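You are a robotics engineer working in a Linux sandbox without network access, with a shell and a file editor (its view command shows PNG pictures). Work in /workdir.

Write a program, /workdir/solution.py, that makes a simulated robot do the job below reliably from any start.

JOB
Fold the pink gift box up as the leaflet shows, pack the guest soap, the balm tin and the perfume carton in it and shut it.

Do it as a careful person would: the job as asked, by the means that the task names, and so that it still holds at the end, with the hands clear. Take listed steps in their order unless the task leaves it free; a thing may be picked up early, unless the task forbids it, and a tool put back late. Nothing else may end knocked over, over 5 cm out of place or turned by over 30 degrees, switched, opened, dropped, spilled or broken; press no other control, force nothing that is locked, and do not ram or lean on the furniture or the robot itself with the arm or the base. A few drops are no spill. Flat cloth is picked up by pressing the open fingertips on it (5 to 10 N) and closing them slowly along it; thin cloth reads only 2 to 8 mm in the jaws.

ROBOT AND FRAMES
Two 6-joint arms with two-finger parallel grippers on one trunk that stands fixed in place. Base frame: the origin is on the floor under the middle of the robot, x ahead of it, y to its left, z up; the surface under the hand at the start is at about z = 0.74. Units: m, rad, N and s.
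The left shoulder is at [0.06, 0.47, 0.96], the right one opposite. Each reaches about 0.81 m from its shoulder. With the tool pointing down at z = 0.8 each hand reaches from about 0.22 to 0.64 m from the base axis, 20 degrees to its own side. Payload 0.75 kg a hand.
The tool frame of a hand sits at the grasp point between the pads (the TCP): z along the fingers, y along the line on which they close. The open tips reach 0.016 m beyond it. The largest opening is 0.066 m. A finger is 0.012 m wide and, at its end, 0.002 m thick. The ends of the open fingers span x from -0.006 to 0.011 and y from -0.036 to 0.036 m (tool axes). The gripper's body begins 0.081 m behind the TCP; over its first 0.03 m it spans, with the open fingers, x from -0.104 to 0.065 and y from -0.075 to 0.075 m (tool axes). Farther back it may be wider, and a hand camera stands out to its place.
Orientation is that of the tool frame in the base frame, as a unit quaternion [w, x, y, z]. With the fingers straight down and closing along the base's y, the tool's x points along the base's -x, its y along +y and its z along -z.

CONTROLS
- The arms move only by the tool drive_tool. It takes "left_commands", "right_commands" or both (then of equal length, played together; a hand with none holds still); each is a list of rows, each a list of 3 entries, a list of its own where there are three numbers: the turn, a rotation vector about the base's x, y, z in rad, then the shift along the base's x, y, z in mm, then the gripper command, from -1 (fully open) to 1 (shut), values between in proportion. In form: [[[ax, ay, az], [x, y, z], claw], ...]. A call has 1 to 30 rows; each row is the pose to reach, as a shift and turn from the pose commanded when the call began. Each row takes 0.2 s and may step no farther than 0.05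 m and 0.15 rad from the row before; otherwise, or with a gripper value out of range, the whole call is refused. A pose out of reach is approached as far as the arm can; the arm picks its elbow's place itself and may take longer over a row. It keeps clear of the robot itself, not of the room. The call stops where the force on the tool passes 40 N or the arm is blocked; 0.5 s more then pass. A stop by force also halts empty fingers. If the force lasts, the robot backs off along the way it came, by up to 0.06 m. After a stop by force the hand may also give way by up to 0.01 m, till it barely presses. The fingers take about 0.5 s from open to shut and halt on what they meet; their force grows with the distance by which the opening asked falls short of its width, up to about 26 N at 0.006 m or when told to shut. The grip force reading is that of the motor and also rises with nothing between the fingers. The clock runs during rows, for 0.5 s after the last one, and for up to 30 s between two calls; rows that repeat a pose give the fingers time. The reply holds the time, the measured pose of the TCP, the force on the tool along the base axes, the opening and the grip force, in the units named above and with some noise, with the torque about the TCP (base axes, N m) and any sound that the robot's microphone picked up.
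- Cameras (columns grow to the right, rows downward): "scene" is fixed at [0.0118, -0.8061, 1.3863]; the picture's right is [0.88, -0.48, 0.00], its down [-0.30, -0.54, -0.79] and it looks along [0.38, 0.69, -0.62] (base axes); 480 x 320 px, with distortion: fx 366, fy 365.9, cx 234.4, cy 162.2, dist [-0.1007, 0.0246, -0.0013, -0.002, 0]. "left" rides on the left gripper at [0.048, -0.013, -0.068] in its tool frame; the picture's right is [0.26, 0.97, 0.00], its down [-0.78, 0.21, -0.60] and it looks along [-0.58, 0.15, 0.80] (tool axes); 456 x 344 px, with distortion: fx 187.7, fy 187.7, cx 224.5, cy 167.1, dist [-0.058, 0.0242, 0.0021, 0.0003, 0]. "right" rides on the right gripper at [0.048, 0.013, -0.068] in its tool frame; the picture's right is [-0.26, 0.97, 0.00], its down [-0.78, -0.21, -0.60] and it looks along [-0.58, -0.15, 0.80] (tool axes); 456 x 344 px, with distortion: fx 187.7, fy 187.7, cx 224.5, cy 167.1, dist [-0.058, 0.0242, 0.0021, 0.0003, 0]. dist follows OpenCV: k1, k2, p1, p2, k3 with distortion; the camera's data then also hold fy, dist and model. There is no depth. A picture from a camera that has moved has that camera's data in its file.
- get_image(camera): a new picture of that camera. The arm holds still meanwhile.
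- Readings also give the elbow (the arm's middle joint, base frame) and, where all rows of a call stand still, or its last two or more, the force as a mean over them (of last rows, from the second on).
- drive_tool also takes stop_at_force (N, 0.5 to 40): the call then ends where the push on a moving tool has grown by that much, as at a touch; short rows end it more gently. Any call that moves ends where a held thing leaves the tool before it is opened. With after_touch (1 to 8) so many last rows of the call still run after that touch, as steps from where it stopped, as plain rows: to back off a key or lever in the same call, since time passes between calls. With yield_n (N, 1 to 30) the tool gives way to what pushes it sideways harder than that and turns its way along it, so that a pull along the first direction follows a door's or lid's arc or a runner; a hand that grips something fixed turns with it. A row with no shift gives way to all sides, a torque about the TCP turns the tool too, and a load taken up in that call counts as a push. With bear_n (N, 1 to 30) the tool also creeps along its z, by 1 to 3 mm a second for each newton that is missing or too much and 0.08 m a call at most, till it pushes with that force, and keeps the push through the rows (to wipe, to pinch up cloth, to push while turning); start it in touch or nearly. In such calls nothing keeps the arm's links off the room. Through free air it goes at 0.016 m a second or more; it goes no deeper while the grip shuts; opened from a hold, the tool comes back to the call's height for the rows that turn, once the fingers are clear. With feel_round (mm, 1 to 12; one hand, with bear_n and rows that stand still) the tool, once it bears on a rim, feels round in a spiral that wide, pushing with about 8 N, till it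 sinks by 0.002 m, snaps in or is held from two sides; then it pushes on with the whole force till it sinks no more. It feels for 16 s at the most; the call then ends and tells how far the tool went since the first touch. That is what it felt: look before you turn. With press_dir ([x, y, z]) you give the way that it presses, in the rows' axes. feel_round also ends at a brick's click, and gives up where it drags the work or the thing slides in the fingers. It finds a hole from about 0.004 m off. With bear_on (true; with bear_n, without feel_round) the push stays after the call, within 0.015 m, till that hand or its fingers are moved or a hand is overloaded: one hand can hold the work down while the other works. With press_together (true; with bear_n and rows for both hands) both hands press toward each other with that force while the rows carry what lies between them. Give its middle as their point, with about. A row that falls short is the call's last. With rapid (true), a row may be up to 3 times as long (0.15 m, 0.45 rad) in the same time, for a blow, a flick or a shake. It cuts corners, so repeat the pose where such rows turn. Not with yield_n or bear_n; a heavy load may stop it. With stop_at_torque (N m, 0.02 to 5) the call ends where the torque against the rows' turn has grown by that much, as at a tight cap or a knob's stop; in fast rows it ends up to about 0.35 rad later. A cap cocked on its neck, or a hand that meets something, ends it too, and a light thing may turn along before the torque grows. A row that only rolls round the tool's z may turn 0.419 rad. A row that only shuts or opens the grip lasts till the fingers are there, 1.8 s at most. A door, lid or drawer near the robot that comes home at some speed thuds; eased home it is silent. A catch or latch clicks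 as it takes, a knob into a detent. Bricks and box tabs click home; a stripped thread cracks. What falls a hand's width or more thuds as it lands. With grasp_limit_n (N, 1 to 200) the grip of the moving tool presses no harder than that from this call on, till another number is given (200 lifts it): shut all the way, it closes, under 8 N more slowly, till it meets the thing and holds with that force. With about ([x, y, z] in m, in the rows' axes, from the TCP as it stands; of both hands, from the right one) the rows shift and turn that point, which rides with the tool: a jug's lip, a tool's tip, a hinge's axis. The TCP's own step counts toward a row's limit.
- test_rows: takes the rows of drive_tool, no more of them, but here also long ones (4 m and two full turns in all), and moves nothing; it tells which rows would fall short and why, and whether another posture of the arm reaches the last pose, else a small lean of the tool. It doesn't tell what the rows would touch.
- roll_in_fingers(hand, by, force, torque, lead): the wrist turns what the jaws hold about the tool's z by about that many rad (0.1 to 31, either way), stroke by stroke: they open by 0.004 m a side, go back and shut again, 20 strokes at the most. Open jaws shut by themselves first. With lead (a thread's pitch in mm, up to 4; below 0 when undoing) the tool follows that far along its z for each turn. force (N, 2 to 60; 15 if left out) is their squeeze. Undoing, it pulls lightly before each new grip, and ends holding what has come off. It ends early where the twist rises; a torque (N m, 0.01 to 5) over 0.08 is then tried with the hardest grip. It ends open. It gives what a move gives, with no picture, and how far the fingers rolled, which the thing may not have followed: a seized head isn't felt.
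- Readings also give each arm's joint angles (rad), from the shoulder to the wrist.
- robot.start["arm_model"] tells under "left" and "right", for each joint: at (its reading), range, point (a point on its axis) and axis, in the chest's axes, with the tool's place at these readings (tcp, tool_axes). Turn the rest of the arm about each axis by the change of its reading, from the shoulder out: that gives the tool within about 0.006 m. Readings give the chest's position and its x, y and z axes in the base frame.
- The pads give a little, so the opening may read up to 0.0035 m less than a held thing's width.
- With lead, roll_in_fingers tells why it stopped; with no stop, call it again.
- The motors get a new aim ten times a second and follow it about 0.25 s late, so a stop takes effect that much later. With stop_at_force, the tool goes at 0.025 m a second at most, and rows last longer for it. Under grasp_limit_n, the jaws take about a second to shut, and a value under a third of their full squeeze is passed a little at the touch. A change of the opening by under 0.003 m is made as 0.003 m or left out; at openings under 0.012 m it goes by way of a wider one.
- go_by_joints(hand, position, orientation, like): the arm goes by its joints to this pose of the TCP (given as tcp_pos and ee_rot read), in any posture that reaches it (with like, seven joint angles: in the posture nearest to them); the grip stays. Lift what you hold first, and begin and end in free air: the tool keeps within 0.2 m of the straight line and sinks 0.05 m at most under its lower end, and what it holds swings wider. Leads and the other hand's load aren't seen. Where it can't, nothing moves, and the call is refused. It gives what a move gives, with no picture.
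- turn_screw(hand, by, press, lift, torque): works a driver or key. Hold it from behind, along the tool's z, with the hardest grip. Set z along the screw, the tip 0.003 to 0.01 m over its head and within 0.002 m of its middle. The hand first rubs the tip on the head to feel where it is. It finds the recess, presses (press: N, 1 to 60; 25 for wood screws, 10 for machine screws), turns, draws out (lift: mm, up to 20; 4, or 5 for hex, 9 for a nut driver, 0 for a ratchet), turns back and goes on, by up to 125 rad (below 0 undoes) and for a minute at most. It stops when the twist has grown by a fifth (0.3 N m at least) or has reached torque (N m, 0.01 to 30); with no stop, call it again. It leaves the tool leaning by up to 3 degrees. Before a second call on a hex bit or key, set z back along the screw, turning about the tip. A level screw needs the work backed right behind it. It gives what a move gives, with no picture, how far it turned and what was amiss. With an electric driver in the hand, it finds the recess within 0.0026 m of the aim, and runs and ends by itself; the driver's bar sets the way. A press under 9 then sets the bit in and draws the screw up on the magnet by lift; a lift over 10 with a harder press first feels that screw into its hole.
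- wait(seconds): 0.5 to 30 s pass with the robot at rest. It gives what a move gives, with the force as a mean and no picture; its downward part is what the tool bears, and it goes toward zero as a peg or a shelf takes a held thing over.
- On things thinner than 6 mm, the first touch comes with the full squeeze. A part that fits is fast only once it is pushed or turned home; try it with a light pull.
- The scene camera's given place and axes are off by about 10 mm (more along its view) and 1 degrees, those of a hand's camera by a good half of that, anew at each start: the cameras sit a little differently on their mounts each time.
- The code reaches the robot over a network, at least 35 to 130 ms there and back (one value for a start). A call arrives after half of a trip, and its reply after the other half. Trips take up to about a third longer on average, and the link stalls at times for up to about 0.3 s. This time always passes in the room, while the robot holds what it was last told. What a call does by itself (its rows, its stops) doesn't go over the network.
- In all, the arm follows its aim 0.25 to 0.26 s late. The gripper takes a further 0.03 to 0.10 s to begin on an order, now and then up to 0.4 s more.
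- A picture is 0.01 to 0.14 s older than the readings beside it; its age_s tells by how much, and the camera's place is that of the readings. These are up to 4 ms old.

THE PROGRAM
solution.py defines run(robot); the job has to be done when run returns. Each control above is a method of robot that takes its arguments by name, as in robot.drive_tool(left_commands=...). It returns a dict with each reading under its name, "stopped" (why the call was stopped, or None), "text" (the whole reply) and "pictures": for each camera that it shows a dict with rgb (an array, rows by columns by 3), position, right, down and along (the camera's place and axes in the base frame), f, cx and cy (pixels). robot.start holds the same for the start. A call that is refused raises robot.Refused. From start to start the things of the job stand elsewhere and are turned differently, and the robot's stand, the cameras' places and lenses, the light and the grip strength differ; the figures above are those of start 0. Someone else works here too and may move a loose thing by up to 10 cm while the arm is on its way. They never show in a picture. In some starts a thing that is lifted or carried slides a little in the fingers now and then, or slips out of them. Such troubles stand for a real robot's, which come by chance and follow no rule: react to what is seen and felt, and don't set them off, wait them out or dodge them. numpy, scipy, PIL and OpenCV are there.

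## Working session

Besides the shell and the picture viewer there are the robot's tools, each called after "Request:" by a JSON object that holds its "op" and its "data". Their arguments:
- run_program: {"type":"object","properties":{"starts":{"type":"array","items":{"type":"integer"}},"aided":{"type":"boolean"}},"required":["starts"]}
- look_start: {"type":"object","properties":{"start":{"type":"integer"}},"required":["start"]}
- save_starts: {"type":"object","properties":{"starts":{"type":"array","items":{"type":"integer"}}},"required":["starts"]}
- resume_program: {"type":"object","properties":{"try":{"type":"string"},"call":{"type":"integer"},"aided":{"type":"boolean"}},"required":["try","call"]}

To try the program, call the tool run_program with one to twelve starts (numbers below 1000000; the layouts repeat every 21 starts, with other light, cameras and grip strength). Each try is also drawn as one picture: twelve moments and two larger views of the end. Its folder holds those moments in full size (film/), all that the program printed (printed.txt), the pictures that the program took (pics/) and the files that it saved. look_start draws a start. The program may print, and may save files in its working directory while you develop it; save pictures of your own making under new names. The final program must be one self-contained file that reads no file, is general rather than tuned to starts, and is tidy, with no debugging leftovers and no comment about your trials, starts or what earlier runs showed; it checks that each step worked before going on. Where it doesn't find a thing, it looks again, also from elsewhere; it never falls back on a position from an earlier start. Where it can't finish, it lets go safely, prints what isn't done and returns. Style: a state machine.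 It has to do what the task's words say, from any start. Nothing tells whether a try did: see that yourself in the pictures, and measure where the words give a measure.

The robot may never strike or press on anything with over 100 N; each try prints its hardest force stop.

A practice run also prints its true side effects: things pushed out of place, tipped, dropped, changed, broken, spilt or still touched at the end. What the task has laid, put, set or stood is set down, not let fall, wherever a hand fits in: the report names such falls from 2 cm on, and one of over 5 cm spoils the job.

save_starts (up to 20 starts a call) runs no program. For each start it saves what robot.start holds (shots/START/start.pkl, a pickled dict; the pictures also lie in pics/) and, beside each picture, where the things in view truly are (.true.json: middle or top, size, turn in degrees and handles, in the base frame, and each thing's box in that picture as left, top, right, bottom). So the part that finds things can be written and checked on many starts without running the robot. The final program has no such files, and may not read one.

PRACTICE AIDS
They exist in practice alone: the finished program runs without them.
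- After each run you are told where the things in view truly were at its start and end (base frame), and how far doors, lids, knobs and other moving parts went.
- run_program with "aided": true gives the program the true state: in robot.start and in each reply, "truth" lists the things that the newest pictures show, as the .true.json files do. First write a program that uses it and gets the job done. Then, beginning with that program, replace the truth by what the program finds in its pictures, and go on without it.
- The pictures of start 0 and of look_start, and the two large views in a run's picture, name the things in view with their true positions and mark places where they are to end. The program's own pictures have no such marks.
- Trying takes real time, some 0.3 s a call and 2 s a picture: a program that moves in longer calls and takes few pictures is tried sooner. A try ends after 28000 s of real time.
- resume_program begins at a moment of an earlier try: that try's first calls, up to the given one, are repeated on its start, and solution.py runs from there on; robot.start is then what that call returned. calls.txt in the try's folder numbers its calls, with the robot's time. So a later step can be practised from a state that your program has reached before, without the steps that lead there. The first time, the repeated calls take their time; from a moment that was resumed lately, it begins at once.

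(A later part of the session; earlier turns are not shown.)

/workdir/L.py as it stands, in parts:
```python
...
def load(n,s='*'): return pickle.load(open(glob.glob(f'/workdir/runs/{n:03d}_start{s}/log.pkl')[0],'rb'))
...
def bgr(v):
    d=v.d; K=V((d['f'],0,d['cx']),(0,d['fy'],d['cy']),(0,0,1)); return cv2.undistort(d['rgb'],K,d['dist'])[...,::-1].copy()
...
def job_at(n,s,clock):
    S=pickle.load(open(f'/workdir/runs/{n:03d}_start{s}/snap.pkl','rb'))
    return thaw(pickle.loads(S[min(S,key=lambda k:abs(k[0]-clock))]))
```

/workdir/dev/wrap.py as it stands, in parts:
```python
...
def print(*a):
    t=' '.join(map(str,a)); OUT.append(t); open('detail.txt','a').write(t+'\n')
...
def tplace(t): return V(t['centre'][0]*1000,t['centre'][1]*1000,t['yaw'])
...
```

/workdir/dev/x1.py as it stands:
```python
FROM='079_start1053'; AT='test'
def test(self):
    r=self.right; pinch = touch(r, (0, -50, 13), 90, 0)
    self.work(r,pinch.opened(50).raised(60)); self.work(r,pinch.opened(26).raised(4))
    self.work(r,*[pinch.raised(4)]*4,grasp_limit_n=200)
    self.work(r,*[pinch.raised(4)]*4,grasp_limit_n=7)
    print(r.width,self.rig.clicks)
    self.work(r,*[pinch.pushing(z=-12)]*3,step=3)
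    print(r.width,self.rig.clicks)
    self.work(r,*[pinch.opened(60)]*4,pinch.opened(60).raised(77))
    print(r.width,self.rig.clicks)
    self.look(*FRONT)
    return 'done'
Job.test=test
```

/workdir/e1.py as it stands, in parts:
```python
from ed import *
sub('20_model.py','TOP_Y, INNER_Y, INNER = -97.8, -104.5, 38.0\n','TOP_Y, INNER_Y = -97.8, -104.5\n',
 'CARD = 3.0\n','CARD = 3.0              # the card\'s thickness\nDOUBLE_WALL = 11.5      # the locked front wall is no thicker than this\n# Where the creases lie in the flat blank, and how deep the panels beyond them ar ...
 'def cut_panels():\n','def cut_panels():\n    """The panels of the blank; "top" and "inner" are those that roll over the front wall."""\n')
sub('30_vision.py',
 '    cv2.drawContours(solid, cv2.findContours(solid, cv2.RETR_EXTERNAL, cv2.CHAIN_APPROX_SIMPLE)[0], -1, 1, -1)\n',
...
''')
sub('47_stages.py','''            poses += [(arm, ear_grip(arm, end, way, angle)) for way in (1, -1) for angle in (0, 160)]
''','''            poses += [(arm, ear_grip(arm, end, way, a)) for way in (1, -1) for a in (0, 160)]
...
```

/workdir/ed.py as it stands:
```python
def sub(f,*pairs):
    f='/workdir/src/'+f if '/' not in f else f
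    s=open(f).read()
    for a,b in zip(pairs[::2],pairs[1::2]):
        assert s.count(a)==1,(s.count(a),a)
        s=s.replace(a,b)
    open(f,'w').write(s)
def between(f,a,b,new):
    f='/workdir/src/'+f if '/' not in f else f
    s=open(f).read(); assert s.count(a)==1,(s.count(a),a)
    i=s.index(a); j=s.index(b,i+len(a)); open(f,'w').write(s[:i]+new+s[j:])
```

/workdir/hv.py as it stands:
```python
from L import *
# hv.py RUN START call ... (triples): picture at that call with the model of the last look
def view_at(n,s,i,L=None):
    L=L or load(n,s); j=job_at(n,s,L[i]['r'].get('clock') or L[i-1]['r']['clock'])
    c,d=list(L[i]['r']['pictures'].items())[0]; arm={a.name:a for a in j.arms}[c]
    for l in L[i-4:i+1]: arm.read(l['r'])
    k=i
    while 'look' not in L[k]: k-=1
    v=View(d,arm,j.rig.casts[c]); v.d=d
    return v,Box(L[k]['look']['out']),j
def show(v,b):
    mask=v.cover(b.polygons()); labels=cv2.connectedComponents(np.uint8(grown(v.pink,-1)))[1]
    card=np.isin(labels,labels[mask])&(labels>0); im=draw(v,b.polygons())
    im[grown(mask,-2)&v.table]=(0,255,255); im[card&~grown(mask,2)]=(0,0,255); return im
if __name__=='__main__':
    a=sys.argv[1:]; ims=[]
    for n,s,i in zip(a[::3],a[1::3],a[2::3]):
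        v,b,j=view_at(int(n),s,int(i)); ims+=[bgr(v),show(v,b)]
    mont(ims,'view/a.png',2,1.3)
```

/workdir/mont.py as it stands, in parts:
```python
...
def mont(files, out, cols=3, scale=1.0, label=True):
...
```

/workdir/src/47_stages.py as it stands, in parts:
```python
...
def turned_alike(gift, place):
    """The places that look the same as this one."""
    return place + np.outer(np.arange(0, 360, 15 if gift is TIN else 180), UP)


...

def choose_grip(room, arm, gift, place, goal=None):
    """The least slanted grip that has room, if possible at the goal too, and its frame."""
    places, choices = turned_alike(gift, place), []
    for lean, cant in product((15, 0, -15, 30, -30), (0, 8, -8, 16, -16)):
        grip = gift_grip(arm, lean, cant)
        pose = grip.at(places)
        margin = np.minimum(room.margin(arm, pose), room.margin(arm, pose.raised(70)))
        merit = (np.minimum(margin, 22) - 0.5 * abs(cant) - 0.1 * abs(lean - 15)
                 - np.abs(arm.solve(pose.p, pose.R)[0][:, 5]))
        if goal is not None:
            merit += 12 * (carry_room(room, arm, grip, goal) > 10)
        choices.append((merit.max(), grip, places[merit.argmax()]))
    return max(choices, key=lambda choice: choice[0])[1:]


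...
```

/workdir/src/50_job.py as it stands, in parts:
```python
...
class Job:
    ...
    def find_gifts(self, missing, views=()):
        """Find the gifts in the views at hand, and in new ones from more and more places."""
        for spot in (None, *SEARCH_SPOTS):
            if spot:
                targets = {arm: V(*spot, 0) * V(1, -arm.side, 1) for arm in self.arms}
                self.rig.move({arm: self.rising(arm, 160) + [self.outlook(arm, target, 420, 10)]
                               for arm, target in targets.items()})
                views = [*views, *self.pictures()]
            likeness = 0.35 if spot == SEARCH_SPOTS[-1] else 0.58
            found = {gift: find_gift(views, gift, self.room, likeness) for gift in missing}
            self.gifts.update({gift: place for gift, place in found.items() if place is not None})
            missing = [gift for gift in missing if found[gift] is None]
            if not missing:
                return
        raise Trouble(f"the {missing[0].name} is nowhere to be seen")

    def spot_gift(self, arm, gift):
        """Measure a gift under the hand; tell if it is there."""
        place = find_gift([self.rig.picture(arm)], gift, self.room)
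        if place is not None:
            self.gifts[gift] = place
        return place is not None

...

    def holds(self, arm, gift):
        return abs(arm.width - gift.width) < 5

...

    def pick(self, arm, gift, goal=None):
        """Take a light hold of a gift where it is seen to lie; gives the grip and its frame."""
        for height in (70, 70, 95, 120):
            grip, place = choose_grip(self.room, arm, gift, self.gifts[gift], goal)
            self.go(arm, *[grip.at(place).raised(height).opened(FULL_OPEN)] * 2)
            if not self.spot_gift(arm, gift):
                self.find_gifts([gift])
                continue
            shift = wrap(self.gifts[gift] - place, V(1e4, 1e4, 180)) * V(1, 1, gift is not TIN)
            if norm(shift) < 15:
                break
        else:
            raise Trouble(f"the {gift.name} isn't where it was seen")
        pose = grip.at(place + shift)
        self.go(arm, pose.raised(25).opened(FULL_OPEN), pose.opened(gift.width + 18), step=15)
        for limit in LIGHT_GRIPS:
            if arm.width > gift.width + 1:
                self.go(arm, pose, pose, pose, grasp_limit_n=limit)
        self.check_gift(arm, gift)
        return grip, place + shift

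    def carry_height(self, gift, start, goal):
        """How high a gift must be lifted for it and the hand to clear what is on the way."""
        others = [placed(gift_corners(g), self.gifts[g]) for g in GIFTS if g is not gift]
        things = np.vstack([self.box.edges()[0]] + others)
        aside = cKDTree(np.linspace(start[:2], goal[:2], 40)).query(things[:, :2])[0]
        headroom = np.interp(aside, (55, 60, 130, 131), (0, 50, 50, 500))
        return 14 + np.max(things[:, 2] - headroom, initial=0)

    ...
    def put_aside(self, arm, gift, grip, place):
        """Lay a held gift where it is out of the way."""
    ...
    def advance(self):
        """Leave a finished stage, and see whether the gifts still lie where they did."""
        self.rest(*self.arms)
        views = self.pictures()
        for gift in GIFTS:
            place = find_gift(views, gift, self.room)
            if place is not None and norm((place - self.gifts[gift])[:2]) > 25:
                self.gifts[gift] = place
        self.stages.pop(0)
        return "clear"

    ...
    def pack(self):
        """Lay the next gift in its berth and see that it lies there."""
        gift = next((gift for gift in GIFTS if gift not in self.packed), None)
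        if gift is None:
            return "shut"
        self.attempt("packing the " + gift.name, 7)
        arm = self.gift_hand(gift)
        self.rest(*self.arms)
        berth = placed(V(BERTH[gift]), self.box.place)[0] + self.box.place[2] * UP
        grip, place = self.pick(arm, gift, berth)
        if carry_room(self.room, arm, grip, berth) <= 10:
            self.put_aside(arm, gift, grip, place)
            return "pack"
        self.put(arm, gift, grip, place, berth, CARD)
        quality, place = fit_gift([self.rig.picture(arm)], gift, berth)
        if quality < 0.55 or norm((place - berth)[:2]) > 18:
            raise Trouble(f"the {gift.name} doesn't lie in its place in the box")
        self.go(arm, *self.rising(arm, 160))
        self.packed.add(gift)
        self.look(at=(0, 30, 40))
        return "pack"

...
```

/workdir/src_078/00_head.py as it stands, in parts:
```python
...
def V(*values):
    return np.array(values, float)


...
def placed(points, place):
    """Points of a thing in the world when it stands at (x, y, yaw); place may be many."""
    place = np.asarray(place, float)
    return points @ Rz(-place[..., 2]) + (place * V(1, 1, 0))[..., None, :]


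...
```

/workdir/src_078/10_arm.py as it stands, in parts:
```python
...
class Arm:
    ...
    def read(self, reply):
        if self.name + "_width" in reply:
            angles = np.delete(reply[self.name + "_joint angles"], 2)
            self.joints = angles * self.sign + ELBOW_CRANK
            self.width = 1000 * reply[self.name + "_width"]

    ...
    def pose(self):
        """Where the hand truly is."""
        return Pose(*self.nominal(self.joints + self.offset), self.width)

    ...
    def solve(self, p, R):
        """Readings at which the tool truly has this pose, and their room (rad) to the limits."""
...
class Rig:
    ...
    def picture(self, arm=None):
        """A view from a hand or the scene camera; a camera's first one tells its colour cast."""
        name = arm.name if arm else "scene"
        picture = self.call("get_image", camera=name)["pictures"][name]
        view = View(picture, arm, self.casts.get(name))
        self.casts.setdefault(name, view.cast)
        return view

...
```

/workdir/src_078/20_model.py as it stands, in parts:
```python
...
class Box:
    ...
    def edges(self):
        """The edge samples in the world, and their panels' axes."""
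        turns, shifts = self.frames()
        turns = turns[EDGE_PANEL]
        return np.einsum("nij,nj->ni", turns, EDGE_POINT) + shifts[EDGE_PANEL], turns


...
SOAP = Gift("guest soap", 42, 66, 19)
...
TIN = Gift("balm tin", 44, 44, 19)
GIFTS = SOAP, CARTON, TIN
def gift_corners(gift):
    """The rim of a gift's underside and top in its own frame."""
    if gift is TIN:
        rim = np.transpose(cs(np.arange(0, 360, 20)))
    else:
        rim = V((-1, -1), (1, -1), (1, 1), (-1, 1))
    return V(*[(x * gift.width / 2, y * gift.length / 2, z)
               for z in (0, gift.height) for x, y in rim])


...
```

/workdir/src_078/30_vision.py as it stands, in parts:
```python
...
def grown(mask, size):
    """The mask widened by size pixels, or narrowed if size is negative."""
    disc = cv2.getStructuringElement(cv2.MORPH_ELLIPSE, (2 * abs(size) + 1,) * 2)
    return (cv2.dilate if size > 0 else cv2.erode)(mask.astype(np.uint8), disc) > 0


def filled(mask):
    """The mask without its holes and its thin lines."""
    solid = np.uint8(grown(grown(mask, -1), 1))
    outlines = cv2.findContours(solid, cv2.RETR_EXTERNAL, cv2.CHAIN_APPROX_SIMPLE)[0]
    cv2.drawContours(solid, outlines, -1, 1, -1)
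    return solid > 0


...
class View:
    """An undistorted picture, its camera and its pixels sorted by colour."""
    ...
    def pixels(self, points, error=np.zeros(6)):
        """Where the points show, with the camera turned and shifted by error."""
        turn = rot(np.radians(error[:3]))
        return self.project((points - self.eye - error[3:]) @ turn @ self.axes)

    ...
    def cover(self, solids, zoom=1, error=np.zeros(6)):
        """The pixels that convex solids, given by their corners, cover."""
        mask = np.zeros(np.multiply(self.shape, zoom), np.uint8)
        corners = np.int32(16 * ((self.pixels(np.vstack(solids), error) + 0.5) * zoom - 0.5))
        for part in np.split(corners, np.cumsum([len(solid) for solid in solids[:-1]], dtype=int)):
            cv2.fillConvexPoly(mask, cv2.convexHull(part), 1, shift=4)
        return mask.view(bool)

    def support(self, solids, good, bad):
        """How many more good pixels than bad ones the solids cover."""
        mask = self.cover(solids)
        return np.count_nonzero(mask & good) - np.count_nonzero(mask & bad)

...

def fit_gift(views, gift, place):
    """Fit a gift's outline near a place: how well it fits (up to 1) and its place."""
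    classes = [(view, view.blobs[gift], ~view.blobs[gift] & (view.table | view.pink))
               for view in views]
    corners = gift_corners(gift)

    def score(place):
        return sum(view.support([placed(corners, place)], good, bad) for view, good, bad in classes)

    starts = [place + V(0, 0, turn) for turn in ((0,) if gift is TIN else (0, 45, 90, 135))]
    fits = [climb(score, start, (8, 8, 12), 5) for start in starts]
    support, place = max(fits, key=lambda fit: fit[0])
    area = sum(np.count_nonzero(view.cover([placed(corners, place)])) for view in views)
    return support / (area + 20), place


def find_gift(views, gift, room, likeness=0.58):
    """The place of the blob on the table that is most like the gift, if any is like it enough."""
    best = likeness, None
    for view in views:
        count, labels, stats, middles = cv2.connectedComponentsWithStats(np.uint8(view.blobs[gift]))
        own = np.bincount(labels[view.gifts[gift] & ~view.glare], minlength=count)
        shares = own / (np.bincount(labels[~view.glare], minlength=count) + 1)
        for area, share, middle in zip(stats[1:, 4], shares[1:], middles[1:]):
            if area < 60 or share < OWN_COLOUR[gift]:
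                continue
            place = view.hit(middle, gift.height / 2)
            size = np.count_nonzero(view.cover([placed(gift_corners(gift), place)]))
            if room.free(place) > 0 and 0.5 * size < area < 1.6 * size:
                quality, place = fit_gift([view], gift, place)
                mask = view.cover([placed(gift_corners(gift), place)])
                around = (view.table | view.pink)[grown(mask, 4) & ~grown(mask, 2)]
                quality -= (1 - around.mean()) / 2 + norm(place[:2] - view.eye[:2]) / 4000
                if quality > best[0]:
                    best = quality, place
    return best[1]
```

```bash
cd /workdir && python3 - <<'E'
from ed import *
sub('20_model.py','''        rim = V((-1, -1), (1, -1), (1, 1), (-1, 1))
''','''        rim = [*product((-1, 1), np.linspace(-1, 1, 7)), (0, -1), (0, 1)]
''','''    """The rim of a gift's underside and top in its own frame."""''','''    """Points on the rim of a gift's underside and top in its own frame."""''')
between('30_vision.py','def fit_gift(views, gift, place):','    corners = gift_corners(gift)','''def fit_gift(view, gift, place, hidden=np.False_):
    """Fit a gift's outline near a place: how well it fits (up to 1) and its place."""
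    good, bad = view.blobs[gift] & ~hidden, ~view.blobs[gift] & (view.table | view.pink)
''')
sub('30_vision.py','''        return sum(view.support([placed(corners, place)], good, bad) for view, good, bad in classes)

    starts''','''        return view.support([placed(corners, place)], good, bad)

    starts''','''    area = sum(np.count_nonzero(view.cover([placed(corners, place)])) for view in views)
    return support / (area + 20), place
''','''    return support / (np.count_nonzero(view.cover([placed(corners, place)])) + 20), place
''','''def find_gift(views, gift, room, likeness=0.58):
    """The place of the blob on the table that is most like the gift, if any is like it enough."""
    best = likeness, None
    for view in views:
        count, labels, stats, middles = cv2.connectedComponentsWithStats(np.uint8(view.blobs[gift]))
''','''def find_gift(views, gift, room, others, likeness=0.58):
    """The place of the blob on the table that is most like the gift, if any is like it enough.

    The other gifts, given as solids, are cut out of the blobs, since they may touch this one.
    """
    best = likeness, None
    for view in views:
        hidden = grown(view.cover(others), 2) if others else np.False_
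        blobs = np.uint8(filled(view.blobs[gift] & ~hidden))
        count, labels, stats, middles = cv2.connectedComponentsWithStats(blobs)
''','fit_gift([view], gift, place)','fit_gift(view, gift, place, hidden)','around = (view.table | view.pink)[','around = (view.table | view.pink | hidden)[')
sub('47_stages.py','''def choose_grip(room, arm, gift, place, goal=None):
    """The least slanted grip that has room, if possible at the goal too, and its frame."""
    places, choices = turned_alike(gift, place), []
''','''def finger_room(things, gift, places):
    """How far the fingers beside a gift at each of the places are from the things' high points."""
    tips = placed(np.outer((-1, 1), (gift.width / 2 + 11, 0, 0)), places)
    return cKDTree(things[things[:, 2] > 6, :2]).query(tips[..., :2])[0].min(-1)


def choose_grip(room, things, arm, gift, place, goal):
    """The least slanted grip that has room, if possible at the goal too, and its frame."""
    places, choices = turned_alike(gift, place), []
    crowding = np.maximum(20 - finger_room(things, gift, places), 0)
''','''                 - np.abs(arm.solve(pose.p, pose.R)[0][:, 5]))
        if goal''','''                 - np.abs(arm.solve(pose.p, pose.R)[0][:, 5]) - 2 * crowding)
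        if goal''')
sub('50_job.py','''            found = {gift: find_gift(views, gift, self.room, likeness) for gift in missing}
''','''            found = {gift: find_gift(views, gift, self.room, self.others(gift), likeness)
                     for gift in missing}
''','''find_gift([self.rig.picture(arm)], gift, self.room)''','''find_gift([self.rig.picture(arm)], gift, self.room, self.others(gift))''',
'''find_gift(views, gift, self.room)
''','''find_gift(views, gift, self.room, self.others(gift))
''','''    def holds(self, arm, gift):''','''    def others(self, gift):
        """The other gifts, as far as they have been found, as solids."""
        return [placed(gift_corners(g), place) for g, place in self.gifts.items() if g is not gift]

    def things_round(self, gift):
        """Points on the edges of the box and of the other gifts."""
        return np.vstack([self.box.edges()[0], *self.others(gift)])

    def holds(self, arm, gift):''','''            grip, place = choose_grip(self.room, arm, gift, self.gifts[gift], goal)
''','''            if gift is SOAP and self.tin_blocks_soap():
                self.put_aside(arm, TIN, *self.pick(arm, TIN))
            grip, place = choose_grip(self.room, self.things_round(gift), arm, gift,
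                                      self.gifts[gift], goal)
''','''    def pick(self, arm, gift, goal=None):''','''    def tin_blocks_soap(self):
        return finger_room(placed(gift_corners(TIN), self.gifts[TIN]), SOAP, self.gifts[SOAP]) < 12

    def pick(self, arm, gift, goal=None):''','''        others = [placed(gift_corners(g), self.gifts[g]) for g in GIFTS if g is not gift]
        things = np.vstack([self.box.edges()[0]] + others)
''','''        things = self.things_round(gift)
''','fit_gift([self.rig.picture(arm)], gift, berth)','fit_gift(self.rig.picture(arm), gift, berth)')
E
grep -n "find_gift\|fit_gift\|choose_grip" dev/wrap.py gd.py ge.py; cat gd.py; grep -n "def placed" -A8 src/00_head.py
```

```text
dev/wrap.py:61:_fg=find_gift
dev/wrap.py:62:def find_gift(v,g,room,*a):
ge.py:9:        p=find_gift([v],g,room); r='none' if p is None else 'ok' if norm((p-pl)[:2])<25 else 'WRONG'
from L import *
D=[]
for d in sorted(glob.glob('runs/05[678]_start*')+glob.glob('runs/062_start*')):
    if not os.path.exists(d+'/snap.pkl'): continue
    n,s=int(d[5:8]),d.split('start')[1]
    try: L=load(n,s); j=job_at(n,s,600)
    except Exception as e: print(d,e); continue
    seen=set()
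    for i,l in enumerate(L[1:],1):
        for a in j.arms: a.read(l['r'])
        if l['tool']!='get_image' or l['k']['camera']=='scene': continue
        arm=j.left if l['k']['camera']=='left' else j.right
        p=l['r']['pictures'][arm.name]; eye,axes=arm.eye(arm.joints)
        names={t['name']:t for t in l['r'].get('truth') or []}
        G={}
        for g in GIFTS:
            if g.name in names:
                c=(tplace(names[g.name])*V(1,1,0)+10*UP-eye)@axes; px=c[:2]/c[2]*p['f']+V(p['cx'],p['cy'])
                if c[2]>0 and 20<px[0]<436 and 20<px[1]<324 and norm(c)<520: G[g.name]=(tplace(names[g.name]),px,norm(c),names[g.name]['centre'][2])
        key=(arm.name,tuple((eye/25).round()),tuple((k,tuple((v[0][:2]/20).round())) for k,v in G.items()))
        if G and key not in seen:
            seen.add(key); D.append(dict(run=d[5:],i=i,pic=p,eye=eye,axes=axes,G=G,room=(j.room.table,j.room.leaflet),box=tbox(l['truth']).values))
pickle.dump(D,open('gifts.pkl','wb')); print(len(D))
84:def placed(points, place):
85-    """Points of a thing in the world when it stands at (x, y, yaw); place may be many."""
86-    place = np.asarray(place, float)
87-    return points @ Rz(-place[..., 2]) + (place * V(1, 1, 0))[..., None, :]
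88-
89-
90-class Pose(NamedTuple):
91-    """A hand's position, axes, opening and the force that its fingertips exert."""
92-    p: np.ndarray
```

```bash
cd /workdir && cat ge.py; sed -n 55,75p dev/wrap.py; sed -i 's/p=find_gift(\[v\],g,room)/p=find_gift([v],g,room,[placed(gift_corners(h),d["G"][h.name][0]) for h in GIFTS if h is not g and h.name in d["G"] and len(sys.argv)>1])/' ge.py; cat > t.py <<'E'
from hv import *
L=load(79,1026); ims=[]
j=job_at(79,1026,74.2)
for i in (48,51,54,57,60):
    c,d=list(L[i]['r']['pictures'].items())[0]; arm={a.name:a for a in j.arms}[c]
    for l in L[i-4:i+1]: arm.read(l['r'])
    v=View(d,arm,j.rig.casts[c]); v.d=d; t=L[i]['truth']['balm tin']; p=tplace(t)
    f=find_gift([v],TIN,j.room,j.others(TIN))
    print(i,c,p,f,j.gifts[SOAP],tplace(L[i]['truth']['guest soap']))
    if f is not None: j.gifts[TIN]=f; print('   soap',find_gift([v],SOAP,j.room,j.others(SOAP)),j.tin_blocks_soap(),choose_grip(j.room,j.things_round(TIN),j.left,TIN,f,None)[1])
E
python3 t.py
```

```text
from L import *
D=pickle.load(open('gifts.pkl','rb')); R=Counter(); bad=[]
for k,e in enumerate(D):
    v=View(e['pic']); v.eye,v.axes=e['eye'],e['axes']; room=Room(*e['room'])
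    for g in GIFTS:
        if g.name not in e['G']: continue
        pl,px,dist,z=e['G'][g.name]
        if z>0.7505: continue
        p=find_gift([v],g,room); r='none' if p is None else 'ok' if norm((p-pl)[:2])<25 else 'WRONG'
        R[g.name,'near' if dist<170 else 'far',r]+=1
        if r=='WRONG' or (r=='none' and dist<170): bad.append((k,e['run'],e['i'],g.name,r,round(dist)))
print(sorted(R.items())); print(bad)
    m=_mis(views,box,leaflet)
    if traceback.extract_stack()[-2].name=='check_box': print(f'.{len(LOG)-1} hovermis {m:.3f}')
    return m
_cal=fit_arms
def fit_arms(arms,s):
    b,m=_cal(arms,s); print('  CAL',[len(g) for g in s],round(m,2),b.place-(tbox().place if TRUTH else 0),*[np.degrees(a.offset) for a in arms]); return b,m
_fg=find_gift
def find_gift(v,g,room,*a):
    p=_fg(v,g,room,*a)
    if v: print('  GIFT',g.name,p,'' if p is None or g.name not in TRUTH else wrap(p-tplace(TRUTH[g.name]),V(1e4,1e4,180)))
    return p
_move=Rig.move
def move(self,ways,*a,**k):
    try: _move(self,ways,*a,**k)
    finally:
        f=[x for x in traceback.extract_stack()[:-1] if x.name not in('go','work','work_both')][-1]; o=f'    .{len(LOG)-1} {f.name}:{f.lineno}'
        pl=JOB.box.place if JOB.box else ZERO; B=Rz(pl[2])
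        for arm in ways:
            P,G=arm.pose(),arm.goal(); o+=f' {arm.name[0]}{(P.p+TIP*P.R[:,2]-pl*V(1,1,0))@B} e{(P.p+TIP*P.R[:,2]-G.p-TIP*G.R[:,2])@B} w{arm.width:.1f}'
        print(' '.join(o.split()).replace('[ ','['),'|'+state())
Rig.move=move
48 left [510. 310. -71.] [506.9 312.2  51.5] [554.3 324.6 -14.5] [561. 323. -11.]
   soap [558.4 327.1 -10.8] True [506.9 312.2  81.5]
51 left [510. 310. -71.] None [554.3 324.6 -14.5] [561. 323. -11.]
54 left [510. 310. -71.] None [554.3 324.6 -14.5] [561. 323. -11.]
57 left [510. 310. -71.] None [554.3 324.6 -14.5] [561. 323. -11.]
60 left [510. 310. -71.] [505.4 312.6  21.5] [554.3 324.6 -14.5] [561. 323. -11.]
   soap [554.2 324.6 -11.5] True [505.4 312.6  81.5]
```

```bash
cd /workdir && sed -i 's/d\["G"\]/e["G"]/g' ge.py && (time python3 ge.py > /tmp/ge0.txt) 2>&1 | grep real & (cd /workdir; sleep 1; python3 ge.py 1 > /tmp/ge1.txt); wait; cut -c1-900 /tmp/ge0.txt /tmp/ge1.txt; cd /workdir; cat >> t.py <<'E'
    if f is None:
        hid=grown(v.cover(j.others(TIN)),2); im=bgr(v); b=filled(v.blobs[TIN]&~hid); im2=im.copy(); im2[b]=(0,255,0); im2[b&v.gifts[TIN]]=(0,0,255)
        x,y=np.int32(v.pixels(p*V(1,1,0))); x=np.clip(x,60,390); y=np.clip(y,45,299); ims+=[a[y-45:y+45,x-60:x+60] for a in (im,im2)]
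mont(ims,'view/a.png',6,2)
E
python3 t.py >/dev/null
```

```text
real	1m23.551s
[(('balm tin', 'far', 'WRONG'), 2), (('balm tin', 'far', 'none'), 524), (('balm tin', 'far', 'ok'), 529), (('balm tin', 'near', 'ok'), 103), (('guest soap', 'far', 'none'), 492), (('guest soap', 'far', 'ok'), 354), (('guest soap', 'near', 'ok'), 77), (('perfume carton', 'far', 'none'), 593), (('perfume carton', 'far', 'ok'), 361), (('perfume carton', 'near', 'none'), 1), (('perfume carton', 'near', 'ok'), 58)]
[(470, '056_start8', 144, 'balm tin', 'WRONG', 449), (485, '056_start8', 324, 'balm tin', 'WRONG', 446), (762, '057_start27', 50, 'perfume carton', 'none', 150)]
[(('balm tin', 'far', 'WRONG'), 2), (('balm tin', 'far', 'none'), 523), (('balm tin', 'far', 'ok'), 530), (('balm tin', 'near', 'ok'), 103), (('guest soap', 'far', 'none'), 492), (('guest soap', 'far', 'ok'), 354), (('guest soap', 'near', 'ok'), 77), (('perfume carton', 'far', 'none'), 593), (('perfume carton', 'far', 'ok'), 361), (('perfume carton', 'near', 'none'), 1), (('perfume carton', 'near', 'ok'), 58)]
[(470, '056_start8', 144, 'balm tin', 'WRONG', 449), (485, '056_start8', 324, 'balm tin', 'WRONG', 446), (762, '057_start27', 50, 'perfume carton', 'none', 150)]
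```

View /workdir/view/a.png

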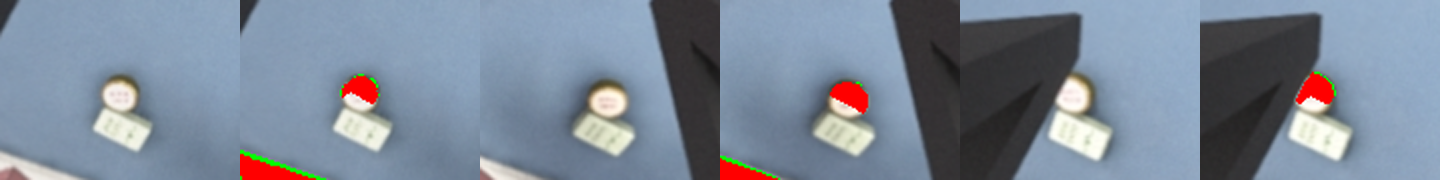

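```bash
cd /workdir && python3 - <<'E'
from ed import *
sub('30_vision.py','''    return support / (np.count_nonzero(view.cover([placed(corners, place)])) + 20), place
''','''    return support / (np.count_nonzero(view.cover([placed(corners, place)]) & ~hidden) + 20), place
''')
E
python3 t.py 2>&1 | head -12; : > dev/x1.py; ./mk.sh src/*.py dev/wrap.py dev/x1.py && awk 'length>100' src/*.py; tail -5 solution.py
```

```text
48 left [510. 310. -71.] [506.9 312.2  51.5] [554.3 324.6 -14.5] [561. 323. -11.]
   soap [558.4 327.1 -10.8] True [506.9 312.2  81.5]
51 left [510. 310. -71.] [508.  309.   -2.5] [554.3 324.6 -14.5] [561. 323. -11.]
   soap [556.  322.6 166.2] True [508.  309.   87.5]
54 left [510. 310. -71.] [510.6 319.2   9.5] [554.3 324.6 -14.5] [561. 323. -11.]
   soap [559.8 331.  -13. ] True [510.6 319.2  84.5]
57 left [510. 310. -71.] None [554.3 324.6 -14.5] [561. 323. -11.]
60 left [510. 310. -71.] [505.4 312.6  21.5] [554.3 324.6 -14.5] [561. 323. -11.]
   soap [554.2 324.6 -11.5] True [505.4 312.6  81.5]
    finally:
        print('calls',len(LOG),'pics',sum(l['tool']=='get_image' for l in LOG),'cpu',round(time.process_time()-t0),'clock',LAST['clock'])
        builtins.print('\n'.join([o for o in OUT if o[0]!='.'][-2:]))
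        job.rig.robot=None; SNAP[(1e9,0)]=pickle.dumps(freeze(job)) if globals().get('KEEP') else None
        pickle.dump(LOG,open('log.pkl','wb')); pickle.dump(SNAP,open('snap.pkl','wb'))
```

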